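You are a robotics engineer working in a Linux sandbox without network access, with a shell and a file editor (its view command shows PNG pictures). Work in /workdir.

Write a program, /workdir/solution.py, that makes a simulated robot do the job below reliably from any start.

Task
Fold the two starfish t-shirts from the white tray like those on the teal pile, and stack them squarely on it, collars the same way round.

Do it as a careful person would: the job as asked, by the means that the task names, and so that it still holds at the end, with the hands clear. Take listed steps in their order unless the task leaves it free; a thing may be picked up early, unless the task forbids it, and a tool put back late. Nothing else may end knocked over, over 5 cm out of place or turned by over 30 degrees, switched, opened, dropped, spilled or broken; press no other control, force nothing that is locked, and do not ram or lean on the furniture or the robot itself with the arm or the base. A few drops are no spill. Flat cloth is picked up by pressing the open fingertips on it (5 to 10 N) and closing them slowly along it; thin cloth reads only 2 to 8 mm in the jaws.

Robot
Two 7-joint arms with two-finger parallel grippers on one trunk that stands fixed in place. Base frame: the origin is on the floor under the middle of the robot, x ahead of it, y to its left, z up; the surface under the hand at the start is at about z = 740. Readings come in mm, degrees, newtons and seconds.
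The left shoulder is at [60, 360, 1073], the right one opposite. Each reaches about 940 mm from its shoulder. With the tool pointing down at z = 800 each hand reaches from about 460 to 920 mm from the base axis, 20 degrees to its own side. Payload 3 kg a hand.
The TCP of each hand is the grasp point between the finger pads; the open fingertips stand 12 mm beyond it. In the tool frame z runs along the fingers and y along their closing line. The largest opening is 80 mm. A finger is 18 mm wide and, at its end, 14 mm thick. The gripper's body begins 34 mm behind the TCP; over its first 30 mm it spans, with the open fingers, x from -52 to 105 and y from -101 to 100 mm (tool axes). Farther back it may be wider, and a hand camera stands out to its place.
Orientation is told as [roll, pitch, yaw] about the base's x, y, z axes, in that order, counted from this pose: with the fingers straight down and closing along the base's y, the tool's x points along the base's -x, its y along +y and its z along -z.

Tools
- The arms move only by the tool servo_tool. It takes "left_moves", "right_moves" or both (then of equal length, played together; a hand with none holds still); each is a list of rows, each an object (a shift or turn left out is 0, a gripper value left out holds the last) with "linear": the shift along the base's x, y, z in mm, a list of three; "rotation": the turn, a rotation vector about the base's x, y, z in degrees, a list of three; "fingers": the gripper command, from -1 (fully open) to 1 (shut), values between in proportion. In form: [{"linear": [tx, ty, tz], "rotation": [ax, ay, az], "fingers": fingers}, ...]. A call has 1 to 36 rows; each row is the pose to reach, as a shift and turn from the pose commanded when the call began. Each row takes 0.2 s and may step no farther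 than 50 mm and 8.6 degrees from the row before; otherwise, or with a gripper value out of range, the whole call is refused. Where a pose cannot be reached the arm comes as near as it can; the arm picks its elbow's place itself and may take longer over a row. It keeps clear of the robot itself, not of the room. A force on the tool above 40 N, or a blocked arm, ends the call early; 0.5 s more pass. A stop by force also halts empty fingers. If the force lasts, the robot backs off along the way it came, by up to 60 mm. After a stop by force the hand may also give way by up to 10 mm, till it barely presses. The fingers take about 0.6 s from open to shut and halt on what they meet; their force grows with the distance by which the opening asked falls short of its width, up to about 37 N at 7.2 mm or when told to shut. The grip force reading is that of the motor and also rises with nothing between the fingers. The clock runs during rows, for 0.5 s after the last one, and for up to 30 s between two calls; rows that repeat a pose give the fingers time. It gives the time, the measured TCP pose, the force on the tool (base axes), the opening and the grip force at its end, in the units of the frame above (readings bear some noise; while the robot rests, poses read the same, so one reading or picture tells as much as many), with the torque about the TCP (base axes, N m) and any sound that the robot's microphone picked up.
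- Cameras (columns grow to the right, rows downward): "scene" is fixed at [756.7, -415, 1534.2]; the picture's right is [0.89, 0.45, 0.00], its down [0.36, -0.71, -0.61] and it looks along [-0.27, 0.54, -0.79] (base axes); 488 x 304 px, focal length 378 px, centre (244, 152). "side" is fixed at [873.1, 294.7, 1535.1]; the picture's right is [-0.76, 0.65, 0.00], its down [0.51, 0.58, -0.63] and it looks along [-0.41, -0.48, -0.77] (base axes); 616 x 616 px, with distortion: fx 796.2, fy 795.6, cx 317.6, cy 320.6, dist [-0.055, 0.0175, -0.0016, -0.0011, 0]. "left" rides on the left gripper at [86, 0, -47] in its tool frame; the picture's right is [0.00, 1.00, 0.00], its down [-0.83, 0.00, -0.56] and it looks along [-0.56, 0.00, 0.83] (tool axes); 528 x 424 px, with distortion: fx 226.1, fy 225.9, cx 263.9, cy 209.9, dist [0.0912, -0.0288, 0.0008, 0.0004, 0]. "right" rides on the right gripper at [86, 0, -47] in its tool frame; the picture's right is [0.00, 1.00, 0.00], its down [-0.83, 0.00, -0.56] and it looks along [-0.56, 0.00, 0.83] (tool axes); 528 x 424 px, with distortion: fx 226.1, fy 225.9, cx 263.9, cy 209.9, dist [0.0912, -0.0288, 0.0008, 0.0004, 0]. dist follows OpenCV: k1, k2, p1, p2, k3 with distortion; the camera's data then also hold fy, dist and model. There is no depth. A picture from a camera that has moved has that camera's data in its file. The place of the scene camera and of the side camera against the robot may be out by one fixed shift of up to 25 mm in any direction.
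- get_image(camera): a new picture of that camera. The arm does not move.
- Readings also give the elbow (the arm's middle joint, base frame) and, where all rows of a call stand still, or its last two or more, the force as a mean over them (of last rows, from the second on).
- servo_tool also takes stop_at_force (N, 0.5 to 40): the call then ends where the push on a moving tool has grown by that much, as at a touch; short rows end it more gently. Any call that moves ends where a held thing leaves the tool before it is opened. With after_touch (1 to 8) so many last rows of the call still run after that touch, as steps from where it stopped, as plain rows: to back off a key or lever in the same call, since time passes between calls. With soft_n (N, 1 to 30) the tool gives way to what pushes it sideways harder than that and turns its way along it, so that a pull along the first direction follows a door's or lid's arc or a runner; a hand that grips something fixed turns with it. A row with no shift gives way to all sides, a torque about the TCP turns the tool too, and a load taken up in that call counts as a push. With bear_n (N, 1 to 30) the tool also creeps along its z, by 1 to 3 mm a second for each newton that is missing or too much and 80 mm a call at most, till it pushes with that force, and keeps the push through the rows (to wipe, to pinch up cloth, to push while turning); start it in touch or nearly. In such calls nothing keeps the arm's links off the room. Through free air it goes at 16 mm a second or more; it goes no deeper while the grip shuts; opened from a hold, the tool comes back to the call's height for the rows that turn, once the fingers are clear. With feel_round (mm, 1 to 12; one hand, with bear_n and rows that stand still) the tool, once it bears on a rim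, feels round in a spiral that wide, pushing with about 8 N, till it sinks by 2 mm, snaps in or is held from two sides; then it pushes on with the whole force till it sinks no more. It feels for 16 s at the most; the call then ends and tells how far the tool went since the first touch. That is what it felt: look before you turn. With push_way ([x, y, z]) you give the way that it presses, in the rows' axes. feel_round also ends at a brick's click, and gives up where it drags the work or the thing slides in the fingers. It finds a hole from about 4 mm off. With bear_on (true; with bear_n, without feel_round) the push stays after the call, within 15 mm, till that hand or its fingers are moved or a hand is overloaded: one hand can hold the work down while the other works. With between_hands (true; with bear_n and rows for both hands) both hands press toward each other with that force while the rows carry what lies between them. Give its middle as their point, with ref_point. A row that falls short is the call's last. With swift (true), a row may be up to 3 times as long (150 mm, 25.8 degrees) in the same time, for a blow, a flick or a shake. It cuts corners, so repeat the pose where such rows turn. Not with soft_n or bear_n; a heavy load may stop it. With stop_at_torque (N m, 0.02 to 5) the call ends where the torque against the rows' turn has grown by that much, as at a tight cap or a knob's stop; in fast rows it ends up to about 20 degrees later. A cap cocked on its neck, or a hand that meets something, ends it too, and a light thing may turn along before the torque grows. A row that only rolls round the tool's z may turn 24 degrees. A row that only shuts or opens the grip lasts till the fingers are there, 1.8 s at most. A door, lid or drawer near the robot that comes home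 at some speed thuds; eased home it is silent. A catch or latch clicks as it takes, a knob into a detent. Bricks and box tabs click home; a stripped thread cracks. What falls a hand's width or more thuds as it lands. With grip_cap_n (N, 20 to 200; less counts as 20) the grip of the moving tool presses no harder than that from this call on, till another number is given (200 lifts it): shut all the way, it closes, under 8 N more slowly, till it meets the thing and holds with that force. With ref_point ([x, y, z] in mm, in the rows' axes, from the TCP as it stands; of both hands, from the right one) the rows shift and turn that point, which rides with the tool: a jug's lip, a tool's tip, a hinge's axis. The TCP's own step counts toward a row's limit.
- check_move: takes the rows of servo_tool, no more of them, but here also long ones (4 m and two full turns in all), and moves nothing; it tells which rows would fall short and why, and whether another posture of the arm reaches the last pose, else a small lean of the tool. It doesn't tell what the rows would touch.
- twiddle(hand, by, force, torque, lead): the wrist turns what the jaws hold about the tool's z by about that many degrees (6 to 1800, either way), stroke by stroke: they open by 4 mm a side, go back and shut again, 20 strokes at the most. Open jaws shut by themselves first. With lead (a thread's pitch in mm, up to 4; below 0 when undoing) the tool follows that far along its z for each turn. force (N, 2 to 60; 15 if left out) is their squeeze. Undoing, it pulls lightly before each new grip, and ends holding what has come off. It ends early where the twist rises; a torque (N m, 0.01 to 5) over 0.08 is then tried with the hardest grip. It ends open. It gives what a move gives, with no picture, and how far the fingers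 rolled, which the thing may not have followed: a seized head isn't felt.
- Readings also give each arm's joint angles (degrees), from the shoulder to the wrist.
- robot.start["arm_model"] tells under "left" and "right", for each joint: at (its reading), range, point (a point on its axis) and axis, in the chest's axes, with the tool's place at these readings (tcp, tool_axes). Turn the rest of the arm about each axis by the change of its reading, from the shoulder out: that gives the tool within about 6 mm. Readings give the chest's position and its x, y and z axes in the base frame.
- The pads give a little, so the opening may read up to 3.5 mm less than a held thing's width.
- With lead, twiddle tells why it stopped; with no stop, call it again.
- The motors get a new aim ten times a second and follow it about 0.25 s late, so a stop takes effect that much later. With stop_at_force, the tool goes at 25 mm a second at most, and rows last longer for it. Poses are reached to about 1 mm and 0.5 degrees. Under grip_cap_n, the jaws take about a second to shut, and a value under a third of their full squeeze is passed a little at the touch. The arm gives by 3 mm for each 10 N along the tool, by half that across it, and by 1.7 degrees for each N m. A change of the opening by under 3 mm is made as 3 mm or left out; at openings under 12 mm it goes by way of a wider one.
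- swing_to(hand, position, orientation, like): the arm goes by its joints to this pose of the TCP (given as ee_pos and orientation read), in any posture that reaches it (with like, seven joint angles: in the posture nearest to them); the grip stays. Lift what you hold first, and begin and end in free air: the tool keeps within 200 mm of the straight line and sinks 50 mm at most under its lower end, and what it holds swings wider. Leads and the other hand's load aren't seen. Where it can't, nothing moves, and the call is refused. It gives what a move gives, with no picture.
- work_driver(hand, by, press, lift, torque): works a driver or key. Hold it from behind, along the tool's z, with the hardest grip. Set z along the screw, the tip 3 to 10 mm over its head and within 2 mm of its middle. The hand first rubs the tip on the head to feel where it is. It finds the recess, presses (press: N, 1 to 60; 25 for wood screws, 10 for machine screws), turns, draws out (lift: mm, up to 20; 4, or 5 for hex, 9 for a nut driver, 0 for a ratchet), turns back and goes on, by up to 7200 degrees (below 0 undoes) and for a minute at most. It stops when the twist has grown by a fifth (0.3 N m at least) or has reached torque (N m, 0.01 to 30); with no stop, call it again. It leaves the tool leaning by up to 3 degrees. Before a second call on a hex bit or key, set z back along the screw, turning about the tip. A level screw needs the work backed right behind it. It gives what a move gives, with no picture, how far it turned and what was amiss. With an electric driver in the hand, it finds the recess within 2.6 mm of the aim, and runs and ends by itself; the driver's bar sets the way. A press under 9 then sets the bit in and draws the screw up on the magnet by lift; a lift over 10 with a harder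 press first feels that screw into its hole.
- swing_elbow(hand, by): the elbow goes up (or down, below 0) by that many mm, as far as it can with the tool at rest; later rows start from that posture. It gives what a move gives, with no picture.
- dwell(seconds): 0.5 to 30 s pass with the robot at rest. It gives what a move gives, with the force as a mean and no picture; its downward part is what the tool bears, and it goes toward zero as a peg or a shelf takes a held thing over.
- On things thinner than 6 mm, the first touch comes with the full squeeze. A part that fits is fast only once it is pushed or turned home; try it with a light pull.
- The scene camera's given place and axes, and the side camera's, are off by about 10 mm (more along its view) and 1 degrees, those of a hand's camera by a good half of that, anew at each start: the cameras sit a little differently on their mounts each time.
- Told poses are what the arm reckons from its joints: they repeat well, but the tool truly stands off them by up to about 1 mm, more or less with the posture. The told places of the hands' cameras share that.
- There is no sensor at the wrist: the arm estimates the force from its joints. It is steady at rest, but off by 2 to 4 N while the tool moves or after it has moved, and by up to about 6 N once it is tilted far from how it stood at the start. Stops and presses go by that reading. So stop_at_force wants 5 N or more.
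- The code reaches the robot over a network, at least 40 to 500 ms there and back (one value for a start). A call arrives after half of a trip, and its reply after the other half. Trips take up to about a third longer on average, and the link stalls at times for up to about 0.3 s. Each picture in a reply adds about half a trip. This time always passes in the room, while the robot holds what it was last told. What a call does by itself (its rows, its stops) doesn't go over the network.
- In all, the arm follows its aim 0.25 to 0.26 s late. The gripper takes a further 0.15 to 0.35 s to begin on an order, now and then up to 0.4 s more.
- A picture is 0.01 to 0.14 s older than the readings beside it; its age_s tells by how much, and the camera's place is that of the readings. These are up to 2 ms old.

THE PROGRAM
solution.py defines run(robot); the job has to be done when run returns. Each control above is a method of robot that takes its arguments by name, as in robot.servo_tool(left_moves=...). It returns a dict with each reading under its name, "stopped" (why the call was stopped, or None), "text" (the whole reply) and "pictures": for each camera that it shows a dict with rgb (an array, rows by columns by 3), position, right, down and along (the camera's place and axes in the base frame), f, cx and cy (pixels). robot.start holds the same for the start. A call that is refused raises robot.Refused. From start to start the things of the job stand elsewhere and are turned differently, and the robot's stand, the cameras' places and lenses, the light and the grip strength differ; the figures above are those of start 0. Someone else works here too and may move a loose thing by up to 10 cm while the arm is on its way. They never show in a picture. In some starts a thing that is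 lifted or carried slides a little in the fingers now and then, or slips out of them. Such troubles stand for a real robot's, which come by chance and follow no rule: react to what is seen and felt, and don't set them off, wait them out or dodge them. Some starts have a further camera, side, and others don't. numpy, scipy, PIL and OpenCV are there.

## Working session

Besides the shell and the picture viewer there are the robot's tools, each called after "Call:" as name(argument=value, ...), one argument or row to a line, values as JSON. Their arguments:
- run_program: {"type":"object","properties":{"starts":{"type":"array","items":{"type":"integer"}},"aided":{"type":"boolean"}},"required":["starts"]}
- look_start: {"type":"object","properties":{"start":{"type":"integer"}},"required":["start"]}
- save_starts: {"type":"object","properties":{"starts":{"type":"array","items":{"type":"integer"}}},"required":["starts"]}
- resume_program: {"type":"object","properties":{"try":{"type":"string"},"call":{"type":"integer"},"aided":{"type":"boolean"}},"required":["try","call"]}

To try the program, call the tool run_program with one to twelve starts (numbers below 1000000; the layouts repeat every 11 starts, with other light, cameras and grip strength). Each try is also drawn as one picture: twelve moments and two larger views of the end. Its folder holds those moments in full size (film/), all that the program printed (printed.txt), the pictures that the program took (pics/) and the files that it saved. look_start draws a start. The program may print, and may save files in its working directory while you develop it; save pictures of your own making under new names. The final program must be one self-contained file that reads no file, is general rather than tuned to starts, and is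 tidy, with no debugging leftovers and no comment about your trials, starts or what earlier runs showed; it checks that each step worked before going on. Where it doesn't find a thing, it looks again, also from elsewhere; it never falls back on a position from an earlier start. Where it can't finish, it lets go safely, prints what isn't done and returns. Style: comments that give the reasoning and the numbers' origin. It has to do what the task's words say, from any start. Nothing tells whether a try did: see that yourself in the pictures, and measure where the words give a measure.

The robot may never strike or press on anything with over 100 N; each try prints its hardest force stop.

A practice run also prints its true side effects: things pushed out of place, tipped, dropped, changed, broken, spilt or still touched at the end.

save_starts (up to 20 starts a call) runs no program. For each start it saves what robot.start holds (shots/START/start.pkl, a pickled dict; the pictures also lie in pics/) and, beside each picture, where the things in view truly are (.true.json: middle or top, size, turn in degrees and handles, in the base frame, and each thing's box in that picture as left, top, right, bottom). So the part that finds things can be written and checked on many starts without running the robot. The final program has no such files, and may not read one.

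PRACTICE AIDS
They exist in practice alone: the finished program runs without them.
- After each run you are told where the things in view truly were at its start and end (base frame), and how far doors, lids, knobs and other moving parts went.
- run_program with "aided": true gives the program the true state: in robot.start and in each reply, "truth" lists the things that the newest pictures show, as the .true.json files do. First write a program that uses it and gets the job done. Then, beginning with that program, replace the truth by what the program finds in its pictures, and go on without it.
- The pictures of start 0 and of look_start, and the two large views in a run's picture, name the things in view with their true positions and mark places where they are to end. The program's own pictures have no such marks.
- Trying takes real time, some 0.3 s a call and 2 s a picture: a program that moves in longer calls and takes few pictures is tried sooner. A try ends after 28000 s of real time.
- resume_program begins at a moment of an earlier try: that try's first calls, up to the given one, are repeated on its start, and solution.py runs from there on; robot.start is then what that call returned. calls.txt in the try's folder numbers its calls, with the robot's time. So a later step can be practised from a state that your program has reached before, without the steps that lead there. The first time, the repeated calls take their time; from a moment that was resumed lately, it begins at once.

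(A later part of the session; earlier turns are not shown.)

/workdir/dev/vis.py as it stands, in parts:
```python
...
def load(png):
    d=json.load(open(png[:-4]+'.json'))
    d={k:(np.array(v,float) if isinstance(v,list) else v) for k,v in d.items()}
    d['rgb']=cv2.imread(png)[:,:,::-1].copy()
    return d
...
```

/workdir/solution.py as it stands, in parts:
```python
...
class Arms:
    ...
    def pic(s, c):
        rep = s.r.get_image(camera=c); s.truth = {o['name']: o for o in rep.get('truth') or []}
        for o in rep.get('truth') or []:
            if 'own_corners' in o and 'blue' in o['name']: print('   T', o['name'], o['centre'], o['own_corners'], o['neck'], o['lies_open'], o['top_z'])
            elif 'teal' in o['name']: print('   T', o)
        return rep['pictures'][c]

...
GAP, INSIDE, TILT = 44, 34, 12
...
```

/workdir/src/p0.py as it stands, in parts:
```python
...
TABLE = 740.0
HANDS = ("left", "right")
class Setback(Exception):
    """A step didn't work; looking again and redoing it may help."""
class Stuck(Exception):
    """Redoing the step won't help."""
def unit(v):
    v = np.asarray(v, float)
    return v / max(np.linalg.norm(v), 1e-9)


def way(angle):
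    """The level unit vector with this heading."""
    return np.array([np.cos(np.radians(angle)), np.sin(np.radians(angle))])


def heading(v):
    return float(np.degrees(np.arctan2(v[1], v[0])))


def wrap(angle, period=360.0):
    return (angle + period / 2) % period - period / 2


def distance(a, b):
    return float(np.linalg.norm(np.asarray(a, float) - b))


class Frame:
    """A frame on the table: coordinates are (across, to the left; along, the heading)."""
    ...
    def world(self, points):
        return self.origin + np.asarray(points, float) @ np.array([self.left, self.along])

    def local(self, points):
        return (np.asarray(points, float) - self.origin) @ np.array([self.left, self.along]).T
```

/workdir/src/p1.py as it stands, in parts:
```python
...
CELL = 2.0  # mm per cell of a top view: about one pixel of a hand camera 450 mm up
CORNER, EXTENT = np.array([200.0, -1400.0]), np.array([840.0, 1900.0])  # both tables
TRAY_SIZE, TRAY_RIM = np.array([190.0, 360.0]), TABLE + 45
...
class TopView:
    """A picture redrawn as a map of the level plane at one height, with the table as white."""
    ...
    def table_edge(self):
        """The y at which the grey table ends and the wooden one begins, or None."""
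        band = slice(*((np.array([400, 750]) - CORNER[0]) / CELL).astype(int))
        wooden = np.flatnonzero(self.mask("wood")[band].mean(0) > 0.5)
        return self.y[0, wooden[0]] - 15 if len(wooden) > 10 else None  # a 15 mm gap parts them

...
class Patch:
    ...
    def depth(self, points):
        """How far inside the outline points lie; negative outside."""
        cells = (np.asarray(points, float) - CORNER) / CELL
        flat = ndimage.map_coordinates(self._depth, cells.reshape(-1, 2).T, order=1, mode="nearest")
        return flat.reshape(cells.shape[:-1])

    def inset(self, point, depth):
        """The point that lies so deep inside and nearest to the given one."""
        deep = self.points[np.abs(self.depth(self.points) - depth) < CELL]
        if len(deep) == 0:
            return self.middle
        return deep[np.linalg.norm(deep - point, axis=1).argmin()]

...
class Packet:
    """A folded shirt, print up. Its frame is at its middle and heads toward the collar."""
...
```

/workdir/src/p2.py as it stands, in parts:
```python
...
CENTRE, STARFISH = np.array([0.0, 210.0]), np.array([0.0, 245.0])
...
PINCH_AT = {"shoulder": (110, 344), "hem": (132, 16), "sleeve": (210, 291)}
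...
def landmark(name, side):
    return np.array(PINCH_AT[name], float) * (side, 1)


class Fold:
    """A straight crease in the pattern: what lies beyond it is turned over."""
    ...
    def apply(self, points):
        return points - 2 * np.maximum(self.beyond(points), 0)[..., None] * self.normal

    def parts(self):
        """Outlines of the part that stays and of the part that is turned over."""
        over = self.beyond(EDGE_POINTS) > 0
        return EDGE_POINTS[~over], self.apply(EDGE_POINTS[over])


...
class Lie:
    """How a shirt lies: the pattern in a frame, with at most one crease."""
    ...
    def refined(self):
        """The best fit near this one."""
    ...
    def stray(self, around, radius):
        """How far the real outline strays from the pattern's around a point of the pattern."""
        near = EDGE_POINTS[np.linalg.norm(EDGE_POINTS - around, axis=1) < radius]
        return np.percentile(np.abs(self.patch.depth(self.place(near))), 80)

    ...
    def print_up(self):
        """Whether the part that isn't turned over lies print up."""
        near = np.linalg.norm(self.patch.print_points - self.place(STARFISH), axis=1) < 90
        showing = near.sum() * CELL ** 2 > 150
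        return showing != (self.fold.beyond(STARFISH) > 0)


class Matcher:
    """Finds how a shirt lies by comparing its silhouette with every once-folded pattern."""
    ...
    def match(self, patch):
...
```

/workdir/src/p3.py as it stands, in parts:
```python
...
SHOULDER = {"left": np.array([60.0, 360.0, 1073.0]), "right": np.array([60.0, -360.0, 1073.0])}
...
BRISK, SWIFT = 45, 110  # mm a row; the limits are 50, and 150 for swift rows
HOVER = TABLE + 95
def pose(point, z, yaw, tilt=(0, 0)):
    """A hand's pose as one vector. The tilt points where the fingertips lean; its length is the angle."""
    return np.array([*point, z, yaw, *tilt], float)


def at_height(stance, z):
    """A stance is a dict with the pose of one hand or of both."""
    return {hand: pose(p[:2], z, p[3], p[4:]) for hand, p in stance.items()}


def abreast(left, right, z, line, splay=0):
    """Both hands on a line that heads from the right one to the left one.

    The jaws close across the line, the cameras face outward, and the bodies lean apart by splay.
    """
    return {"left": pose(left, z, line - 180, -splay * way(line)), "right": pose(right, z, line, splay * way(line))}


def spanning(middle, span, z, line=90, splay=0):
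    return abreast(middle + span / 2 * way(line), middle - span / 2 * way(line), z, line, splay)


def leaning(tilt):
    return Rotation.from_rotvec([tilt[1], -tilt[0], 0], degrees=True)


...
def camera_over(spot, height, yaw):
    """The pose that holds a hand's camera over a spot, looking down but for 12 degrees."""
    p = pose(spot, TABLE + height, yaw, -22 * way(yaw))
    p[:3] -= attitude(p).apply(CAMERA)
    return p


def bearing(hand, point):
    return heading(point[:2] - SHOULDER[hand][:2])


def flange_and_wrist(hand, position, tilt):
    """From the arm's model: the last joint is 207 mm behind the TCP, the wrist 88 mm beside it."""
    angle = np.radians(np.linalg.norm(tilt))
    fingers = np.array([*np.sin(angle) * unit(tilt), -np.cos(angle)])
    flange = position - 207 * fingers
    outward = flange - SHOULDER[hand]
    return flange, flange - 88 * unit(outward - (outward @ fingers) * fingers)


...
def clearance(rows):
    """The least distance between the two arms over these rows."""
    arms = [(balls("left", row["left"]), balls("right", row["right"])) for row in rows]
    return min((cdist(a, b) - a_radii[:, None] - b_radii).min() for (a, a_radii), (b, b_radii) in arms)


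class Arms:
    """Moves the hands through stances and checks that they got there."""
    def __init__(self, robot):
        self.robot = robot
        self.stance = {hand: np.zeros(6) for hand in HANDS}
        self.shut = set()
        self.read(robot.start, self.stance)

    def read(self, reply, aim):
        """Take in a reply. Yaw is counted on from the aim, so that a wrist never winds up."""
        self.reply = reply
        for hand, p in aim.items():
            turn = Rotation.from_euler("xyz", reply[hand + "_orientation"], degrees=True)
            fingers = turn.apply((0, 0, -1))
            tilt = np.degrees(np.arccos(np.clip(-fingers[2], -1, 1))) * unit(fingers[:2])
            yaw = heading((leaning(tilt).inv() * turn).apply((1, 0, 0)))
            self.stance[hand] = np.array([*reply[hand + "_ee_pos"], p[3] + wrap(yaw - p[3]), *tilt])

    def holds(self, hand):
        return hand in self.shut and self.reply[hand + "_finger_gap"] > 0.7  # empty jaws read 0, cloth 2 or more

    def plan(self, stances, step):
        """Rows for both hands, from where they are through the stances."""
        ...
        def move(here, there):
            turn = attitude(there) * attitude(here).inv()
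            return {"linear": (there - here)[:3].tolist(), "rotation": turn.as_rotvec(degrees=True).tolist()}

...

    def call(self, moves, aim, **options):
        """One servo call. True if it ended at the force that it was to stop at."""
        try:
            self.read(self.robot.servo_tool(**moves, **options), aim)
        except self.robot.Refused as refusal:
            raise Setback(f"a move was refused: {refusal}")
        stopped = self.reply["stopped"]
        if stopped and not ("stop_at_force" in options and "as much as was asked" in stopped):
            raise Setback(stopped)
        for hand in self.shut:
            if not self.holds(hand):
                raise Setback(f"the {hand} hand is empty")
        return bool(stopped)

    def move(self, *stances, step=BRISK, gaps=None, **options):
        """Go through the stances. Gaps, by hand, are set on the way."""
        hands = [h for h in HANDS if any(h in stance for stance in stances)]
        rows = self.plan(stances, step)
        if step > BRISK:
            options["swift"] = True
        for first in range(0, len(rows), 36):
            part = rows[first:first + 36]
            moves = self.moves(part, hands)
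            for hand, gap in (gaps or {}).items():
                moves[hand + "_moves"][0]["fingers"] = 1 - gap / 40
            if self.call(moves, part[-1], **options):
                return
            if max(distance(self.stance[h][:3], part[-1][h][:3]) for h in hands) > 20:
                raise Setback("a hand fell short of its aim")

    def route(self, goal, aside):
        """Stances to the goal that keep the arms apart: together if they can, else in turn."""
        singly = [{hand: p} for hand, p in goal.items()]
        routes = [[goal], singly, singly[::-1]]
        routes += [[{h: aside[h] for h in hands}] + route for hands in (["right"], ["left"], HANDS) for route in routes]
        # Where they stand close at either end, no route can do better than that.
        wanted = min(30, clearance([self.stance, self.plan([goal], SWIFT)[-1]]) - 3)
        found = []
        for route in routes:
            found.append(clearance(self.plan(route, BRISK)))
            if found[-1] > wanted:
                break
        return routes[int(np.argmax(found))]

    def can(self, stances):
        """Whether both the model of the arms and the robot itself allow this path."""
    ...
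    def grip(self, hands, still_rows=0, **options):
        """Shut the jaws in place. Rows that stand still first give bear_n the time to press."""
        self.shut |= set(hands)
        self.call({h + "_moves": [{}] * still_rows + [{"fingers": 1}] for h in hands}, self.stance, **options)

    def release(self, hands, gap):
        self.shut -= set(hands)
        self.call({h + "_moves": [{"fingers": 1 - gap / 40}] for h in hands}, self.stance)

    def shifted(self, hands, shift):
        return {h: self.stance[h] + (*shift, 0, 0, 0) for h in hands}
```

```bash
        self.pile_in_top = Frame(packet.frame.local(self.pile.origin), self.pile.angle - packet.frame.angle)
        self.stacked.append(colour)

    def do(self):
        self.persist(3, self.survey)
        self.persist(3, self.bring_tray, True)
        for colour in ("blue", "orange"):  # the one on the table first: it is in the way of the other
            self.persist(5, self.fold_and_stack, colour)
        self.persist(3, self.bring_tray, False)
        self.travel({})


def run(robot):
    job = Job(robot)
    try:
        job.do()
    except (Setback, Stuck) as trouble:
        job.let_go()
        print("Not done:", trouble)
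E
cat > tmp/t4.py <<'E'
exec(''.join(open(f).read() for f in ('src/p0.py','src/p1.py','src/p2.py','src/p3.py')))
import time
def c(st): 
    st={h:within_reach(h,p) for h,p in st.items()}; return round(clearance([st])), [round(np.linalg.norm(p[4:])) for p in st.values()]
A=np.array
for cy in (-120,-195,-245):
    print('cy',cy)
    for s in (1,-1):
        print(' side',s,[c(abreast(A([336,cy+s*a]),A([611,cy+s*b]),z,180,8)) for a,b,z in ((134,210,756),(90,100,830),(44,-14,766))])
    for sp in (8,14,17,20): print(' half',sp,[c(spanning(A([x,cy]),126,z,90,sp)) for x,z in ((680,756),(510,870),(345,776))])
    for sp in (0,8,14): print(' shoulders',sp,[c(spanning(A([x,cy]),220,z,90,sp)) for x,z in ((660,756),(280,1125),(450,885))], 'sideways',[c(spanning(A([510,cy+y]),220,756,l,sp)) for y in (-100,200) for l in (0,180)])
t=time.time(); [c(spanning(A([500,-200]),126,800,90,14)) for _ in range(100)]; print(time.time()-t)
E
python3 tmp/t4.py; grep -n "check\|tilt" runs/014_start5/printed.txt runs/010_start5/printed.txt | cut -c1-300; grep -rh "stopped\|left the" runs/*/printed.txt | grep '>>' | cut -c1-250 | sed 's/[0-9]\+/N/g' | sort | uniq -c
```

```text
cy -120
 side 1 [(60, [8, 8]), (74, [8, 8]), (103, [8, 8])]
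 side -1 [(88, [8, 8]), (60, [8, 8]), (66, [8, 8])]
 half 8 [(24, [8, 8]), (42, [8, 8]), (42, [8, 8])]
 half 14 [(57, [14, 14]), (57, [14, 14]), (57, [14, 14])]
 half 17 [(65, [17, 17]), (65, [17, 17]), (65, [17, 17])]
 half 20 [(72, [20, 20]), (72, [20, 20]), (72, [20, 20])]
 shoulders 0 [(63, [0, 0]), (110, [0, 0]), (93, [0, 0])] sideways [(-6, [8, 0]), (-14, [0, 0]), (-4, [0, 0]), (-1, [0, 0])]
 shoulders 8 [(108, [8, 8]), (136, [8, 8]), (136, [8, 8])] sideways [(33, [10, 8]), (30, [8, 8]), (40, [8, 8]), (54, [8, 8])]
 shoulders 14 [(141, [14, 14]), (151, [14, 14]), (151, [14, 14])] sideways [(62, [13, 14]), (62, [14, 14]), (69, [14, 14]), (80, [14, 14])]
cy -195
 side 1 [(63, [8, 8]), (66, [8, 8]), (93, [8, 8])]
 side -1 [(77, [8, 8]), (54, [8, 8]), (66, [8, 8])]
 half 8 [(22, [8, 8]), (42, [8, 8]), (40, [8, 8])]
 half 14 [(56, [14, 14]), (57, [14, 14]), (55, [14, 13])]
 half 17 [(65, [17, 17]), (65, [17, 17]), (62, [17, 16])]
 half 20 [(72, [20, 20]), (72, [20, 20]), (70, [20, 19])]
 shoulders 0 [(60, [0, 0]), (95, [0, 0]), (84, [0, 0])] sideways [(-7, [33, 0]), (-18, [0, 0]), (-3, [0, 0]), (-3, [0, 0])]
 shoulders 8 [(106, [8, 8]), (136, [8, 8]), (130, [8, 8])] sideways [(10, [34, 8]), (27, [8, 8]), (46, [8, 8]), (47, [8, 8])]
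 shoulders 14 [(140, [14, 14]), (151, [14, 14]), (151, [14, 14])] sideways [(26, [36, 14]), (59, [14, 14]), (75, [14, 14]), (75, [14, 14])]
cy -245
 side 1 [(65, [8, 8]), (61, [8, 8]), (87, [8, 8])]
 side -1 [(61, [8, 8]), (35, [8, 8]), (58, [8, 8])]
 half 8 [(42, [15, 8]), (40, [8, 8]), (28, [8, 10])]
 half 14 [(62, [19, 14]), (57, [14, 14]), (56, [14, 15])]
 half 17 [(68, [20, 17]), (65, [17, 17]), (63, [17, 17])]
 half 20 [(74, [21, 20]), (72, [20, 20]), (71, [20, 20])]
 shoulders 0 [(57, [0, 0]), (73, [0, 0]), (72, [0, 0])] sideways [(13, [70, 0]), (-18, [1, 0]), (-2, [0, 0]), (-4, [0, 0])]
 shoulders 8 [(104, [8, 8]), (128, [8, 8]), (118, [8, 8])] sideways [(-42, [65, 8]), (26, [8, 8]), (51, [8, 8]), (43, [8, 8])]
 shoulders 14 [(139, [14, 14]), (151, [14, 14]), (151, [14, 14])] sideways [(-23, [62, 14]), (59, [14, 14]), (78, [14, 14]), (72, [14, 14])]
0.04865837097167969
runs/014_start5/printed.txt:3:check: every row is in reach
runs/014_start5/printed.txt:4:tilt 14
runs/010_start5/printed.txt:1:check: left hand would fall short: row 3 (row 3: the arm would meet the other arm; short by 26.0 mm and 0.0 degrees; another posture of the arm reaches the last pose)
runs/010_start5/printed.txt:2:check: left hand would fall short: row 3 (row 3: the arm would meet the other arm; short by 14.0 mm and 0.0 degrees; another posture of the arm reaches the last pose)
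runs/010_start5/printed.txt:3:check: every row is in reach
runs/010_start5/printed.txt:4:tilt 16
      2      >> ["stopped in row N (left hand): the force on the tool changed by as much as was asked; the commanded pose now lies on the row's line, as far along as the tool got"]
      3      >> ["stopped in row N (right hand): the force on the tool changed by as much as was asked; the commanded pose now lies on the row's line, as far along as the tool got"]
      1      >> ['left hand out of reach, approached as far as the arm can: row N (row N: joint N at its end (N is at the shoulder); short by N.N mm and N.N degrees)', 'stops so far: N, the hardest at N N', 'stopped in row N (left hand): the force on the
      1      >> ['left hand out of reach, approached as far as the arm can: row N (row N: the arm would meet the other arm; short by N.N mm and N.N degrees)', 'stops so far: N, the hardest at N N', 'stopped in row N (right hand): the force on the tool pass
      1      >> ['stopped in row N (left hand): the held thing left the tool; the commanded pose is now the measured one']
      1      >> ['stops so far: N, the hardest at N N', 'stopped in row N (left hand): the force on the tool passed its limit at N N (the readings are from after the stop) (hand on the other arm); the commanded pose is now the measured one']
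      1      >> ['stops so far: N, the hardest at N N', 'stopped in row N (left hand): the force on the tool passed its limit at N N (the readings are from after the stop); the commanded pose is now the measured one']
      1      >> ['stops so far: N, the hardest at N N', 'stopped in row N (right hand): the force on the tool passed its limit at N N (the readings are from after the stop) (hand on the other arm); the commanded pose is now the measured one']
      1      >> ['stops so far: N, the hardest at N N', 'stopped in row N (right hand): the force on the tool passed its limit at N N (the readings are from after the stop); the commanded pose is now the measured one']
      1      >> ['the left forearm leant on something, up to N N', 'hardest press of base, trunk or arm so far: N N', 'stops so far: N, the hardest at N N', 'stopped in row N (left hand): the arm was blocked (hand on the other arm); the commanded pose is 
      1      >> ['the left forearm leant on something, up to N N', 'hardest press of base, trunk or arm so far: N N', 'stops so far: N, the hardest at N N', 'stopped in row N (left hand): the force on the tool passed its limit at N N (the readings are f
```

```bash
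cd /workdir; python3 - <<'E'
s=open('src/p3.py').read()
old=s[s.index("        self.stance = {hand: np.zeros(6)"):s.index("    def holds(")]
new='''        self.shut = set()
        self.read(robot.start)

    def read(self, reply):
        self.reply, self.stance = reply, {}
        for hand in HANDS:
            position = np.array(reply[hand + "_ee_pos"], float)
            turn = Rotation.from_euler("xyz", reply[hand + "_orientation"], degrees=True)
            fingers = turn.apply((0, 0, -1))
            tilt = np.degrees(np.arccos(np.clip(-fingers[2], -1, 1))) * unit(fingers[:2])
            yaw = heading((leaning(tilt).inv() * turn).apply((1, 0, 0)))
            self.stance[hand] = pose(position[:2], position[2], in_roll_range(hand, position, yaw), tilt)

'''
s=s.replace(old,new)
s=s.replace('''def flange_and_wrist(''','''def in_roll_range(hand, point, yaw, period=360):
    """The like yaw nearest to the middle of the last joint's range, so that no move winds it up."""
    middle = bearing(hand, point) + (-45 if hand == "left" else 45)
    return middle + wrap(yaw - middle, period)


def flange_and_wrist(''')
s=s.replace("def call(self, moves, aim, **options):","def call(self, moves, **options):").replace("self.read(self.robot.servo_tool(**moves, **options), aim)","self.read(self.robot.servo_tool(**moves, **options))")
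s=s.replace("self.call(moves, part[-1], **options)","self.call(moves, **options)").replace("for h in hands}, self.stance, **options)","for h in hands}, **options)").replace("for h in hands}, self.stance)","for h in hands})")
s=s.replace("wanted = min(30, clearance(","wanted = min(60, clearance(")
s=s.replace('''    p = pose(spot, TABLE + height, yaw, -22 * way(yaw))
''','''    shoulder = SHOULDER["right"][:2]
    spot = shoulder + min(distance(spot, shoulder), 660) * unit(spot - shoulder)  # the arm's reach up there
    p = pose(spot, TABLE + height, yaw, -22 * way(yaw))
''').replace("The pose that holds a hand's camera over a spot","The pose that holds the right hand's camera over a spot")
s=s.replace('''def leaning(tilt):''','''def line_of(left, right):
    return 90 + wrap(heading(left - right) - 90)


def leaning(tilt):''')
open('src/p3.py','w').write(s)
E
cat > src/p4.py <<'E'
# ---------------------------------------------------------------- the job

WORK_X = 510.0  # a shirt centred here has hem and collar within both arms' reach
HALF_WIDTH = 87.0  # of a folded shirt: those on the pile measure 180 by 199
LOOK_HEIGHT = 480.0  # from here a hand camera sees a whole open shirt past its fingers
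HEAP_AREA = 30000.0  # a crumpled shirt covers 20000 mm2, an open one 123000
TRAILER = 130.0  # a packet drawn by its folded edge turns about a point this far behind the pinch


def require(condition, trouble):
    if not condition:
        raise Setback(trouble)


class Lay:
    """A shirt is lifted by two points till it hangs free, pulled straight, and trailed onto the table.

    depth is how far it hangs; the hands end at the far side (toward 1) or at the near side (-1).
    """

    def __init__(self, depth, toward, y):
        self.depth, self.top = depth, TABLE + depth + 25
        self.start = np.array([WORK_X - toward * (depth / 2 + 50), y])
        self.end = np.array([WORK_X + toward * (depth / 2 - 35), y])

    def rise(self, left, right, splay=0):
        """High up, the arms cross unless the hands stand side by side, so they turn while still low."""
        middle, line = (left + right) / 2, line_of(left, right)
        return [spanning(middle[:2] + t ** 1.5 * (self.start - middle[:2]), distance(left, right),
                         middle[2] + t * (self.top - middle[2]), line + min(t / 0.55, 1) * (90 - line), splay * min(2 - 2 * t, 1))
                for t in (0, 0.1, 0.25, 0.4, 0.55, 0.75, 1)]

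    def descent(self, span):
        """Down first, till the low edge touches, then along about as fast as the cloth is paid out."""
        return [spanning(self.start + along * (self.end - self.start), span, TABLE + 25 + up * self.depth)
                for along, up in ((0.08, 0.79), (0.46, 0.33), (0.84, 0.07), (1, 0))]


class Job:
    def __init__(self, robot):
        self.robot, self.arms, self.matcher = robot, Arms(robot), Matcher()
        self.camera_shift = np.zeros(2)
        self.edge, self.work = 150.0, np.array([WORK_X, -120.0])  # until the table has been seen
        self.tray_home = self.pile = self.pile_in_top = None
        self.stacked = []
        self.shakes = 0

    # ---- getting about and looking

    @property
    def aside(self):
        """Where each hand waits, out of the other's way."""
        return {"left": pose((410, self.work[1] + 330), 975, -45), "right": pose((520, self.work[1] - 340), 1020, 60)}

    def travel(self, goal, gap=None):
        """Through free air; a hand that has no goal goes aside."""
        route = self.arms.route({**self.aside, **goal}, self.aside)
        self.arms.move(*route, step=SWIFT, gaps=dict.fromkeys(goal, gap))

    def picture(self):
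        picture = dict(self.robot.get_image(camera="right")["pictures"]["right"])
        for name in ("position", "right", "down", "along"):
            picture[name] = np.array(picture[name], float)
        picture["position"] -= self.camera_shift @ [picture["right"], picture["down"]]
        return picture

    def look(self, spot, height=LOOK_HEIGHT, yaw=0):
        self.travel({"right": camera_over(np.array(spot), height, yaw)}, gap=80)
        return self.picture()

    def search(self, what, spot, detect, height=LOOK_HEIGHT):
        """Look for a thing where it should be, then all over the table."""
        for place in [spot] + [(x, y) for x in (480, 700) for y in (-150, -500, -850)]:
            found = detect(self.look(place, height))
            if found is not None:
                return found
            height = LOOK_HEIGHT
        raise Stuck(f"the {what} can't be found")

    def find(self, colour, spot, plane, height=LOOK_HEIGHT, convex=False):
        """A garment's patch, seen whole and from above."""
        def detect(picture):
            return TopView(picture, plane).patch(colour, self.edge + 150, convex)  # the blue gift tray lies beyond

        patch = self.search(f"{colour} shirt", spot, detect, height)
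        if patch.cut_off or distance(patch.middle, spot) > height / 4:
            patch = self.search(f"{colour} shirt", patch.middle, detect, height)
        return patch

    def find_packet(self, colour, spot, plane):
        return Packet(self.find(colour, spot, plane, plane - TABLE + 310, convex=True))

    def tray_in(self, picture):
        tray = TopView(picture, TRAY_RIM).tray(self.edge + 100)
        return tray and Frame(tray.origin, wrap(tray.angle + 45, 180) - 45)  # it is only ever turned to the right

    def survey(self):
        """Find the table's edge, choose the place to work, and correct the camera's given place."""
        self.edge = self.search("table's edge", self.work, lambda picture: TopView(picture, TABLE).table_edge())
        # An open shirt is 460 wide. Where that is too far right for the left arm, it laps onto the wooden table.
        y = min(self.edge - 245, -120)
        self.work = np.array([WORK_X, y if y > -240 else self.edge - 165])
        # The camera's error turns with the hand and the tray doesn't, so two views tell them apart.
        spot = self.search("tray", self.work, self.tray_in).origin
        pictures = [self.look(spot, yaw=yaw) for yaw in (150, 0)]
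        trays = [self.tray_in(picture) for picture in pictures]
        require(all(trays), "the tray isn't seen from both sides")
        axes = [np.array([picture["right"][:2], picture["down"][:2]]).T for picture in pictures]
        shift = np.linalg.solve(axes[0] - axes[1], trays[0].origin - trays[1].origin)
        require(np.linalg.norm(shift) < 22, "the tray moved between two views")
        self.camera_shift += shift

    # ---- handling

    def let_go(self):
        """Set down whatever is held, open both hands, and lift them above everything on the table."""
        arms = self.arms
        held = {h: p for h, p in arms.stance.items() if arms.holds(h) and p[2] > HOVER}
        arms.shut.clear()
        steps = [lambda: arms.move(at_height(held, HOVER))] * bool(held) + [
            lambda: arms.release(HANDS, 40),
            lambda: arms.move({h: pose(p[:2], max(p[2], TABLE + 170), p[3], p[4:]) for h, p in arms.stance.items()})]
        for step in steps:
            try:
                step()
            except Setback as trouble:
                print("While letting go:", trouble)

    def persist(self, tries, step, *arguments):
        """Do a step, and do it again after a setback."""
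        for _ in range(tries):
            try:
                return step(*arguments)
            except Setback as trouble:
                print("Setback:", trouble)
                self.let_go()
        raise Stuck(f"{tries} tries to {step.__name__.replace('_', ' ')} failed")

    def pinch(self, stance, gap=30, thickness=8):
        """From above the stance: press the open fingertips on the cloth with 7 N, and shut them."""
        self.arms.move(at_height(stance, TABLE + 12 + thickness), gaps=dict.fromkeys(stance, gap))
        self.arms.grip(stance, still_rows=4 if thickness < 10 else 6, bear_n=7)

    def pinch_and_follow(self, paths, gap=30, thickness=8):
        """Of these two-handed paths, take the first that the arms can follow. False if there is none."""
        for path in paths:
            above = at_height(path[0], HOVER)
            if self.arms.can(self.arms.route(above, self.aside) + path):
                self.travel(above, gap)
                self.pinch(above, gap, thickness)
                self.arms.move(*path[1:])
                return True
        return False

    def put_down(self, hands, gap, *shifts):
        self.arms.release(hands, gap)
        self.arms.move(*[self.arms.shifted(hands, shift) for shift in shifts])

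    # ---- the tray

    def slide_tray(self, away):
        """Slide the tray by its right wall to the far side of the table, or back to where it stood."""
        def hand(frame):
            return {"right": pose(frame.world((2 - TRAY_SIZE[0] / 2, 95)), TRAY_RIM - 13, frame.angle)}

        parked = Frame((885, self.edge - 470), -90)
        tray = self.search("tray", self.work if away else parked.origin, self.tray_in)
        home = self.tray_home or tray
        # The lane leads round the shirt that lies beside the tray, and keeps off the pile.
        lane = [home, Frame((home.origin[0], self.edge - 450), home.angle), Frame((660, self.edge - 500), -45), parked]
        lane = lane if away else lane[::-1]
        passed = np.argmin([distance(frame.origin, tray.origin) for frame in lane[:-1]])
        self.travel(at_height(hand(tray), TABLE + 160), gap=44)
        self.arms.move(hand(tray))
        self.arms.grip(["right"])
        self.tray_home = home
        self.arms.move(*[hand(frame) for frame in lane[passed + 1:]])
        self.put_down(["right"], 40, (0, 0, 130))
        tray, goal = self.search("tray", lane[-1].origin, self.tray_in), lane[-1]
        require(distance(tray.origin, goal.origin) < 28 and abs(tray.angle - goal.angle) < 10, "the tray isn't where it was slid")

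    # ---- opening a shirt out

    def draw_out(self, colour, spot):
        """Lift a heap by a thin grab at its top, and lay it down as a rope with its low end to the left."""
        patch = self.find(colour, spot, TABLE + 50)
        spot = patch.inset(patch.middle + 25 * way(140 * self.shakes), patch.depth(patch.points).max() - 10)
        # Far out the hand leans, which would bring a camera on its near side down to the tray's rim.
        yaw = bearing("right", spot) + 180 * (distance(spot, SHOULDER["right"][:2]) > 760)
        above = {"right": pose(spot, TABLE + 170, yaw)}
        self.travel(above, gap=40)
        for z in (85, 62, 40) if patch.area < HEAP_AREA else ():  # a heap stands about 100 mm high
            self.arms.move(at_height(above, TABLE + z))
            try:
                self.arms.grip(["right"])
                break
            except Setback:
                self.arms.release(["right"], 40)
        else:
            self.pinch(above, thickness=14)
        path = [pose(spot + 0.25 * (self.work - spot), TABLE + 330, 0.7 * yaw)]
        path += [pose(self.work + (0, y), TABLE + z, 45) for y, z in ((130, 490), (100, 340), (-50, 160), (-230, 55))]
        self.arms.move(*[{"right": p} for p in path])
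        self.put_down(["right"], 50, (0, -40, 110))

    def shake_out(self, colour, patch):
        """Hang the shirt by one corner: its lowest point is then another corner, for the other hand."""
        def above(hand, tip, inward):  # the jaws close along the way inward
            return {hand: pose(tip, HOVER, in_roll_range(hand, tip, heading(inward) - 90, 180))}

        self.shakes += 1  # each shake takes hold somewhere else
        tips = [patch.tip(way(angle)) for angle in range(0, 360, 30)]
        tips = [tip for tip in tips if distance(tip[0], SHOULDER["left"][:2]) < 790 and tip[0][0] > 300]
        if patch.area < HEAP_AREA or not tips:
            self.draw_out(colour, patch.middle)
            tip = self.find(colour, self.work, TABLE + 8).tip(way(90))
        else:
            tip = max(tips, key=lambda tip: distance(tip[0], patch.middle) + 30 * way(140 * self.shakes) @ tip[1])
        stance = above("left", *tip)
        self.travel(stance, gap=30)
        self.pinch(stance, thickness=12)
        # The longest hang, from a hem corner to the far sleeve, is 480 mm. Its end is trailed onto the table.
        spot = self.work - (0, 60)
        path = [pose(spot + (0, y), TABLE + z, -90) for y, z in ((0, 530), (25, 400), (260, 250))]
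        self.arms.move(at_height(stance, TABLE + 140), *[{"left": p} for p in path])
        self.arms.move({"right": camera_over(spot - (0, 80), 400, 60)}, step=SWIFT, gaps={"right": 80})
        tail = TopView(self.picture(), TABLE + 8).patch(colour, spot[1] + 260)
        require(tail is not None, "the hanging shirt's end isn't seen")
        stance = above("right", *tail.tip(way(-90)))
        require(clearance(self.arms.plan([stance], BRISK)) > 20, "the shirt hangs too short for the other hand")
        self.arms.move(stance, step=SWIFT, gaps={"right": 30})
        self.pinch(stance, thickness=12)
        lay = Lay(290, 1, self.work[1] + 30)
        self.arms.move(*lay.rise(*(self.arms.stance[h][:3] for h in HANDS))[2:])
        self.stretch_and_lay(lay, 500)

    def stretch_and_lay(self, lay, longest):
        def span():
            return distance(self.arms.stance["left"][:3], self.arms.stance["right"][:3])

        self.arms.move(spanning(lay.start, max(longest, span()), lay.top), step=4, stop_at_force=5)
        self.arms.move(*lay.descent(span() - 6))
        self.put_down(HANDS, 30, (0, 0, 80))

    def ways_to_hang(self, lie):
        """Pairs of corners for the left and right hand, best first, each with its lay.

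        Hung by its shoulders, each in the proper hand, a shirt comes to lie face down with the collar
        away. By its hem it does so too, but the sleeves may tuck in. Hung by one side, it is laid
        so that the left hand's shoulder comes to the near side, where that hand can take it next.
        """
        proper, y = -1 if lie.print_up() else 1, self.work[1]
        ends = [[((name, side), (name, -side), lay) for name, lay in (("shoulder", Lay(360, 1, y)), ("hem", Lay(380, -1, y)))]
                for side in (proper, -proper)]
        sides = [(*pair, Lay(depth, -side * proper, y + 50)) for top, depth in (("sleeve", 410), ("shoulder", 360))
                 for side in (1, -1) for pair in ((("hem", side), (top, side)), ((top, side), ("hem", side)))]

        def exposure(hang):
            return min(lie.exposure(*corner) for corner in hang[:2])

        return sorted(filter(exposure, ends[0] + sides + ends[1]), key=exposure, reverse=True)

    def hang_and_lay(self, lie):
        """Lay the shirt out anew from two corners. False if no pair can be taken."""
        for *corners, lay in self.ways_to_hang(lie):
            marks = [landmark(*corner) for corner in corners]
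            left, right = (np.array([*lie.patch.inset(lie.place(mark), 15), TABLE + 15]) for mark in marks)
            # Beyond these the arms would cross, the hands would lean too far, or they would meet.
            reach = max(distance(point[:2], SHOULDER[h][:2]) for h, point in zip(HANDS, (left, right)))
            if not -15 < line_of(left, right) < 205 or reach > 830 or distance(left, right) < 150:
                continue
            if self.pinch_and_follow(lay.rise(left, right, splay) for splay in (0, 8, 14)):
                self.stretch_and_lay(lay, distance(*marks) + 50)
                return True
        return False

    def lies_open(self, lie, side):
        return max(lie.stray(landmark(name, side), 60) for name in PINCH_AT) < 14

    def is_ready(self, lie):
        """Whether the shirt lies flat and face down, collar away, where both hands can fold it."""
        return (lie.overlap > 0.94 and self.lies_open(lie, 1) and self.lies_open(lie, -1) and not lie.print_up()
                and abs(lie.frame.angle) < 12 and distance(lie.frame.world(CENTRE), self.work + (15, 0)) < 45)

    def spread(self, colour):
        """Open the shirt out until it is ready to fold, and give its frame."""
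        area_before = 0
        for _ in range(9):
            patch = self.find(colour, self.work, TABLE + 5)
            lie = self.matcher.match(patch)
            flat = Lie(patch, lie.frame, Fold()).refined()
            if self.is_ready(flat):
                return flat
            # A loose fit may misplace the corners. If hanging by them gained nothing, shake it out afresh.
            trusted = lie.overlap > 0.94 or lie.overlap > 0.85 and patch.area > 1.05 * area_before
            area_before = patch.area
            if not (trusted and self.hang_and_lay(lie)):
                self.shake_out(colour, patch)
                area_before = 0
        raise Setback(f"the {colour} shirt doesn't lie flat")

    # ---- folding

    def fold_over(self, starts, ends, line, splays, arch, end_height, gap=30, thickness=8):
        """Pinch two points and carry them over to their ends along flattened half circles."""
        starts, ends = np.array(starts), np.array(ends)
        radii = np.linalg.norm(ends - starts, axis=1) / 2

        def stance(angle, splay):
            t = (1 - np.cos(angle)) / 2
            level = abreast(*(starts + t * (ends - starts)), TABLE + 16 + t * (end_height - 16), line, splay)
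            return {h: level[h] + (0, 0, arch * radius * np.sin(angle), 0, 0, 0) for h, radius in zip(HANDS, radii)}

        angles = np.linspace(0, np.pi, 9 if radii.max() < 140 else 13)
        paths = ([stance(angle, splay) for angle in angles] for splay in splays)
        require(self.pinch_and_follow(paths, gap, thickness), "the hands can't reach this fold")
        # Leaving toward the free edge smooths the flap down, where leaving straight up may lift it.
        onward = 15 * unit((ends - starts).sum(0))
        self.put_down(HANDS, gap, (*onward, 20), (*onward, 85))

    def fold_side(self, frame, patch, side):
        """Turn one side over onto the back, by its hem corner and its sleeve's tip."""
        x, y = (frame.local(patch.points) * (side, 1)).T
        hem = y[np.abs(x - 125) < 8].min()
        corner = np.array([x[np.abs(y - hem - 18) < 5].max() - 13, hem + 16])
        sleeve = frame.local(patch.tip(side * frame.left + 0.3 * frame.along)[0]) * (side, 1)
        # Each is mirrored in the crease, but short by the cloth that the bend and the pinch take up.
        ends = [(2 * HALF_WIDTH - point[0] + slack, point[1]) for point, slack in ((corner, 4), (sleeve, 24))]
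        starts, ends = (frame.world(np.array(points) * (side, 1)) for points in ((corner, sleeve), ends))
        self.fold_over(starts, ends, frame.angle + 180, (8, 14), arch=0.75, end_height=26)

    def is_folded(self, frame, patch, side):
        """Whether this side runs straight, at the right distance from the shirt's middle."""
        x, y = frame.local(patch.points).T
        edge = np.array([(side * x[np.abs(y - along) < 12]).max(initial=0) for along in range(20, 341, 20)])
        return np.abs(edge - HALF_WIDTH).max() < 18

    def fold_in_half(self, frame, patch):
        """Bring the shoulders over to the hem, which turns the print up."""
        x, y = frame.local(patch.points).T
        top, hem = y.max(), np.median([y[np.abs(x - across) < 6].min() for across in (-50, 0, 50)])
        middles = [(x[band].min() + x[band].max()) / 2 for band in (np.abs(y - top + 55) < 8, np.abs(y - hem - 25) < 8)]
        starts, ends = [], []
        for across in (64, -64):  # the hands' bodies allow no less
            along = y[np.abs(x - middles[0] - across) < 6].max() - 16
            starts.append(frame.world((middles[0] + across, along)))
            # The thick fold takes up cloth; the collar is to end just over the hem.
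            ends.append(frame.world((middles[1] + across, hem + top - along + 17)))
        self.fold_over(starts, ends, frame.angle + 90, (14, 17, 20), arch=0.6, end_height=36, gap=38, thickness=14)

    def fold(self, colour):
        """Each fold is chosen from a new look, so one that missed its pinch is simply made again."""
        lie = self.spread(colour)
        frame, patch = lie.frame, lie.patch
        for _ in range(6):
            sides = [side for side in (1, -1) if not self.is_folded(frame, patch, side)]
            require(all(self.lies_open(Lie(patch, frame, Fold()), side) for side in sides), "a fold went awry")
            try:
                if not sides:
                    return self.fold_in_half(frame, patch)
                self.fold_side(frame, patch, sides[0])
            except Setback as trouble:
                print("Setback:", trouble)
                self.let_go()
            patch = self.find(colour, self.work, TABLE + 7)
        raise Setback(f"the {colour} shirt doesn't stay in the fingers")

    def is_neat(self, packet):
        """The task allows 25 mm in size and 15 mm sticking out; some of that is kept for the camera."""
        return (packet.printed and packet.fill > 0.915 and packet.overhang < 13
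                and abs(packet.width - 180) < 20 and abs(packet.length - 196) < 20)

    # ---- stacking

    def pile_top(self):
        return TABLE + 38 + 22 * len(self.stacked)

    def find_pile(self):
        """The teal shirts' frame. Once they are covered, it goes with the shirt that lies on them."""
        spot = self.pile.origin if self.pile else (450, self.edge - 900)
        if not self.stacked:
            top = self.find_packet("teal", spot, self.pile_top() - 3)
            require(top.printed, "the pile's collar can't be told")
            return top.frame
        top = self.find_packet(self.stacked[-1], spot, self.pile_top() - 3).frame
        return Frame(top.world(self.pile_in_top.origin), top.angle + self.pile_in_top.angle)

    def draw_onto_pile(self, packet):
        """Pinch the folded edge, draw the packet like a trailer to the pile's collar end, and up over it."""
        def hitch(point, z, course, tilt=12):
            # The fingertips lean back toward the packet, so that its edge leaves them flat.
            return {"right": pose(point, z, course + 90, -tilt * way(course))}

        pile, top = self.pile, self.pile_top()
        course = wrap(packet.frame.angle + 180)
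        # The inner finger lands 34 mm inside the edge and the outer one beside it, so all layers are taken.
        start = packet.frame.world((0, 10 - packet.length / 2))
        self.travel(hitch(start, HOVER + 20, course), gap=44)
        self.pinch(hitch(start, HOVER + 20, course), gap=44, thickness=16)
        # It passes the pile's corner with 11 mm to spare, and goes on beyond it as far as the arm reaches.
        axle, corner = start - TRAILER * way(course), pile.world((90, 100))
        passing = heading(corner - axle) + np.degrees(np.arcsin(min(99 / distance(corner, axle), 1)))
        turns = [Frame(corner, passing).world((99, beyond)) for beyond in range(85, -100, -5)]
        turn = next((point for point in turns if distance(point, SHOULDER["right"][:2]) < 815), turns[-1])
        path = [hitch(axle + TRAILER * way(angle), TABLE + 24, angle) for angle in np.linspace(course, passing, 5)]
        self.arms.move(*path, hitch(turn, TABLE + 24, passing), step=33)
        # The tail comes from the left and lags, so the hand swings out to the right on the way.
        final, last = pile.angle - 180, 13 - packet.length / 2
        climb = ((0, 135, 32, 0.6, 15), (-10, 115, 72, 1, 20), (-16, 50, 72, 1, 20),
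                 (-10, -20, 52, 1, 20), (-2, last + 16, 30, 1, 15), (0, last, 25, 1, 12))
        self.arms.move(*[hitch(pile.world((across, along)), top + up, passing + turned * (final - passing), tilt)
                         for across, along, up, turned, tilt in climb], step=25)
        self.put_down(["right"], 45, (*-30 * pile.along, 60), (*-30 * pile.along, 120))

    def fold_and_stack(self, colour):
        packet = Packet(self.find(colour, self.work, TABLE + 16, convex=True))
        spot = packet.frame.origin
        if not self.is_neat(packet):
            self.fold(colour)
            spot = self.work - (95, 0)
        self.pile = self.find_pile()
        packet = self.find_packet(colour, spot, TABLE + 16)
        require(self.is_neat(packet), f"the {colour} shirt isn't folded neatly")
        self.draw_onto_pile(packet)
        packet = self.find_packet(colour, self.pile.origin, self.pile_top() + 19)
        self.pile_in_top = Frame(packet.frame.local(self.pile.origin), self.pile.angle - packet.frame.angle)
        self.stacked.append(colour)

    def do(self):
        self.persist(3, self.survey)
        self.persist(3, self.slide_tray, True)
        for colour in ("blue", "orange"):  # the one on the table first: it is in the way of the other
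            self.persist(5, self.fold_and_stack, colour)
        self.persist(3, self.slide_tray, False)
        self.travel({})


def run(robot):
    job = Job(robot)
    try:
        job.do()
    except (Setback, Stuck) as trouble:
        job.let_go()
        print("Not done:", trouble)
E
cat > dev/trace.py <<'E'


# ======== development only
import sys as _sys, time as _time
LIMIT = 420
def dbg_draw(view, patch=None, lie=None, marks=(), box=(200, 1000, -700, 200), text=''):
    im = np.clip(view.rgb*130, 0, 255).astype(np.uint8)[..., ::-1].copy()
    px = lambda P: np.rint(((np.asarray(P, float) - CORNER)/CELL)[..., ::-1]).astype(np.int32)
    if patch is not None:
        for p in px(patch.points[patch.depth(patch.points) < 2]): im[p[1], p[0]] = (255, 255, 255)
    if lie is not None:
        for part, c in zip(lie.fold.parts(), ((0, 255, 0), (0, 200, 255))):
            if len(part) > 2: cv2.polylines(im, [px(lie.frame.world(part))], True, c, 1)
        for n in PINCH_AT:
            for s in (1, -1):
                cv2.circle(im, tuple(px(lie.place(landmark(n, s)))), 3, [(0, 0, 255), (0, 200, 255), (0, 255, 0)][lie.exposure(n, s)], -1)
        text += f' {lie.overlap:.3f} up={int(lie.print_up())}'
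    if patch is not None: text += f' a={patch.area/1000:.0f}'
    for m in marks: cv2.drawMarker(im, tuple(px(m)), (255, 0, 255), cv2.MARKER_CROSS, 11, 2)
    a, b = px([box[0], box[2]]), px([box[1], box[3]])
    im = im[max(a[1], 0):b[1], max(a[0], 0):b[0]].copy()
    cv2.putText(im, text, (3, 12), 0, .42, (0, 255, 255), 1)
    return im
class _D: n = 0; view = patch = lie = None; marks = []; t = 0; calls = 0; text = ''
def _flush():
    if _D.patch is not None:
        m = _D.patch.middle; x = max(200, min(m[0] - 300, 440)); y = m[1] - 300
        cv2.imwrite(f'v{_D.n:03d}.png', dbg_draw(_D.view, _D.patch, _D.lie, _D.marks, (x, x + 600, y, y + 600), _D.text))
def _who():
    f = _sys._getframe(2); names = []
    while f and len(names) < 2:
        if f.f_code.co_name not in ('move', 'call', 'travel', 'look', 'search', '<lambda>', 'grip', 'release', 'persist', '_call', '_wrap'): names.append(f.f_code.co_name)
        f = f.f_back
    return '/'.join(names[::-1])
_patch = TopView.patch
def _p(self, colour, *a):
    p = _patch(self, colour, *a)
    if p is not None:
        _D.n += 1; _D.view, _D.patch, _D.lie, _D.marks, _D.text = self, p, None, [], f'{_D.n} t={_D.t:.0f}'; _flush()
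        print(f'  VIEW {_D.n} {colour} area={p.area/1000:.0f} at {p.middle.round()} cut={p.cut_off}')
    return p
TopView.patch = _p
_match = Matcher.match
def _m(self, patch):
    l = _match(self, patch); _D.lie = l; _flush()
    print(f'  LIE ov={l.overlap:.3f} up={l.print_up()} at {l.frame.world(CENTRE).round()} ang={l.frame.angle:.0f} fold={l.fold.angle:.0f},{l.fold.offset:.0f}', {n: (l.exposure(n, 1), l.exposure(n, -1)) for n in PINCH_AT})
    return l
Matcher.match = _m
_ready = Job.is_ready
def _r(self, l):
    ok = _ready(self, l)
    if l.overlap > .85: print(f'  FLAT {ok} ov={l.overlap:.3f} off={(l.frame.world(CENTRE) - self.work).round()} ang={l.frame.angle:.0f}', [round(float(l.stray(landmark(n, s), 60))) for s in (1, -1) for n in PINCH_AT])
    return ok
Job.is_ready = _r
_folded = Job.is_folded
def _f(self, frame, patch, side):
    x, y = frame.local(patch.points).T
    print('  SIDE', side, [round((side*x[np.abs(y - a) < 12]).max(initial=0)) for a in range(20, 341, 40)], 'y', round(y.min()), round(y.max()))
    return _folded(self, frame, patch, side)
Job.is_folded = _f
_pk = Packet.__init__
def _k(self, patch):
    _pk(self, patch); print(f'  PACKET at {self.frame.origin.round()} ang={self.frame.angle:.1f} {self.width:.0f}x{self.length:.0f} fill={self.fill:.3f} over={self.overhang:.0f} printed={self.printed}')
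Packet.__init__ = _k
_tray = Job.tray_in
def _t(self, p):
    t = _tray(self, p); print('  TRAY', t and (t.origin.round(), round(t.angle, 1)), 'shift', self.camera_shift.round(1), 'edge', self.edge, 'work', self.work); return t
Job.tray_in = _t
_can = Arms.can
def _c(self, st):
    ok = _can(self, st); print('  CAN', ok, round(clearance(self.plan(st, SWIFT))), '' if ok else getattr(_D, 'check', '')); _D.check = ''; return ok
Arms.can = _c
_pinch = Job.pinch
def _pi(self, stance, *a, **k):
    _D.marks += [p[:2] for p in stance.values()]; _flush(); return _pinch(self, stance, *a, **k)
Job.pinch = _pi
class _Spy:
    def __init__(s, r): s.r = r; s.start = r.start; s.Refused = r.Refused; s.t = r.start['time_s']
    def check_move(s, **k):
        rep = s.r.check_move(**k); _D.calls += 1; _D.check = rep['text'][:170]; return rep
    def get_image(s, **k):
        rep = s.r.get_image(**k); _D.calls += 1
        for o in rep.get('truth') or []:
            if 'own_corners' in o and o['centre'][1] < -600: print('  T', o['name'], o['centre'], o['own_corners'], o['neck'], o['top_z'])
            elif 'teal' in o['name'] and o['centre'][2] > 762: print('  T teal', o['centre'], o['yaw'])
        return rep
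    def servo_tool(s, **k):
        if _D.t > LIMIT: raise SystemExit('time limit')
        t = _time.time(); rep = s.r.servo_tool(**k); _D.calls += 1; _D.t = rep['time_s']
        hs = [h for h in HANDS if h + '_moves' in k]
        print(f"{_D.calls:3d} {_who():28s} n={len(k[hs[0] + '_moves']):2d} t={_D.t:5.1f} dt={_D.t - s.t:.1f} real={_time.time() - t:.0f}",
              *[f"|{h[0]} {np.round(rep[h + '_ee_pos']).astype(int).tolist()} F={np.round(rep[h + '_wrist_force']).astype(int).tolist()} g={rep[h + '_finger_gap']}" for h in hs])
        s.t = _D.t
        extra = [l[:200] for l in rep['text'].split('\n') if not any(l.startswith(x) for x in ('time_s', 'left_', 'right_', 'chest', 'left joints', 'right joints')) and 'as much as was asked' not in l and l.strip()]
        if extra: print('     >>', extra)
        return rep
_run = run
def run(robot):
    try: _run(_Spy(robot))
    except SystemExit as e: print(e)
E
cat > dev/build.sh <<'E'
#!/bin/bash
cd /workdir; cat src/p0.py src/p1.py src/p2.py src/p3.py src/p4.py "$@" > solution.py; python3 -m py_compile solution.py && wc -l solution.py
E
cat > dev/mock.py <<'E'
"""Kinematic mock with drawn pictures: exercises the code paths, not the physics."""
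import sys, os; sys.path.insert(0,'/workdir'); sys.path.insert(0,'/workdir/dev')
import numpy as np, cv2, glob
import solution as S
from vis import load
from scipy.spatial.transform import Rotation as Rot
os.makedirs('/workdir/tmp/mock',exist_ok=True); os.chdir('/workdir/tmp/mock')
R='/workdir/runs/'
class Robot:
    class Refused(Exception): pass
    def __init__(s):
        s.p={'left':np.array([546.,206,1098]),'right':np.array([490.,-247,1068])}; s.R={h:Rot.identity() for h in s.p}; s.gap={h:80. for h in s.p}; s.t=0; s.start=s.rep(); s.stage=0
        s.low=1e9
    def rep(s,stop=None):
        d=dict(time_s=round(s.t,1),stopped=stop,text='time_s')
        for h in s.p: d.update({h+'_ee_pos':s.p[h].round(1).tolist(),h+'_orientation':s.R[h].as_euler('xyz',degrees=True).tolist(),h+'_wrist_force':[0,0,0],h+'_finger_gap':s.gap[h]})
        return d
    def check_move(s,**k): return dict(text='every row is in reach')
    def servo_tool(s,**k):
        n=len(k.get('left_moves') or k['right_moves']); assert 1<=n<=36; p0=dict(s.p); R0=dict(s.R); m=3 if k.get('swift') else 1; c=1e9; tl=0
        a=S.Arms.__new__(S.Arms)
        for i in range(n):
            for h in s.p:
                if h+'_moves' in k:
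                    assert len(k[h+'_moves'])==n
                    r=k[h+'_moves'][i]; p=p0[h]+r.get('linear',[0,0,0]); Q=Rot.from_rotvec(r.get('rotation',[0,0,0]),degrees=True)*R0[h]
                    assert np.linalg.norm(p-s.p[h])<=50*m and np.degrees((Q*s.R[h].inv()).magnitude())<=8.6*m,(i,h)
                    s.p[h],s.R[h]=p,Q
                    if 'fingers' in r: s.gap[h]=max(3,40*(1-r['fingers']))
            a.read(s.rep()); c=min(c,S.clearance([a.stance]))
            for h,p in a.stance.items():
                if p[2]<800: tl=max(tl,np.linalg.norm(p[4:]))
                assert abs(p[3]-S.in_roll_range(h,p,p[3]))<1e-6 and abs(p[3]-S.bearing(h,p)-(-45 if h=='left' else 45))<160,(h,p)
        s.t+=.2*n+.7; rep=s.rep()
        if c<50 or tl>20: rep['text']+=f'\nCLEAR {c:.0f} TILT {tl:.0f}'
        return rep
    def get_image(s,camera):
        f=sys._getframe(); names=[]
        while f: names.append(f.f_code.co_name); f=f.f_back
        if 'survey' in names or 'slide_tray' in names:
            pic=load(sorted(glob.glob(R+'005_start5/pics/*right.png'))[2])
            if 'survey' in names:
                T=s.R['right']*S.STRAIGHT_DOWN; pic=dict(pic)
            if 'slide_tray' in names and s.gap['right']==80 and abs(s.p['right'][0]-570)>100: pic=load(R+'009_start5/pics/088_right.png')
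        elif 'find_pile' in names: pic=load(R+'017_start5/pics/139_right.png') if s.stage>=len(SEQ) else load(sorted(glob.glob(R+'005_start5/pics/*right.png'))[1])
        else:
            if s.stage>=len(SEQ): raise SystemExit('end of mock')
            pic=load(R+SEQ[s.stage]); s.stage+=1
        return dict(pictures={camera:pic})
heap=sorted(glob.glob(R+'005_start5/pics/*right.png'))[2][len(R):]
tail=sorted(glob.glob(R+'006_start5/pics/*right.png'))
rope=[f for f in sorted(glob.glob(R+'006_start5/pics/*left.png')) if '/000_' not in f][1][len(R):]
SEQ=[heap]*5+[rope,rope,tail[3][len(R):],'006_start5/pics/042_right.png','006_start5/pics/042_right.png','007_start5/pics/056_right.png','008_start5/pics/074_right.png','009_start5/pics/088_right.png','009_start5/pics/098_right.png','009_start5/pics/108_right.png','014_start5/pics/123_right.png','017_start5/pics/139_right.png']
def survey(self):
    self.edge=50; self.work=np.array([510.,-195])
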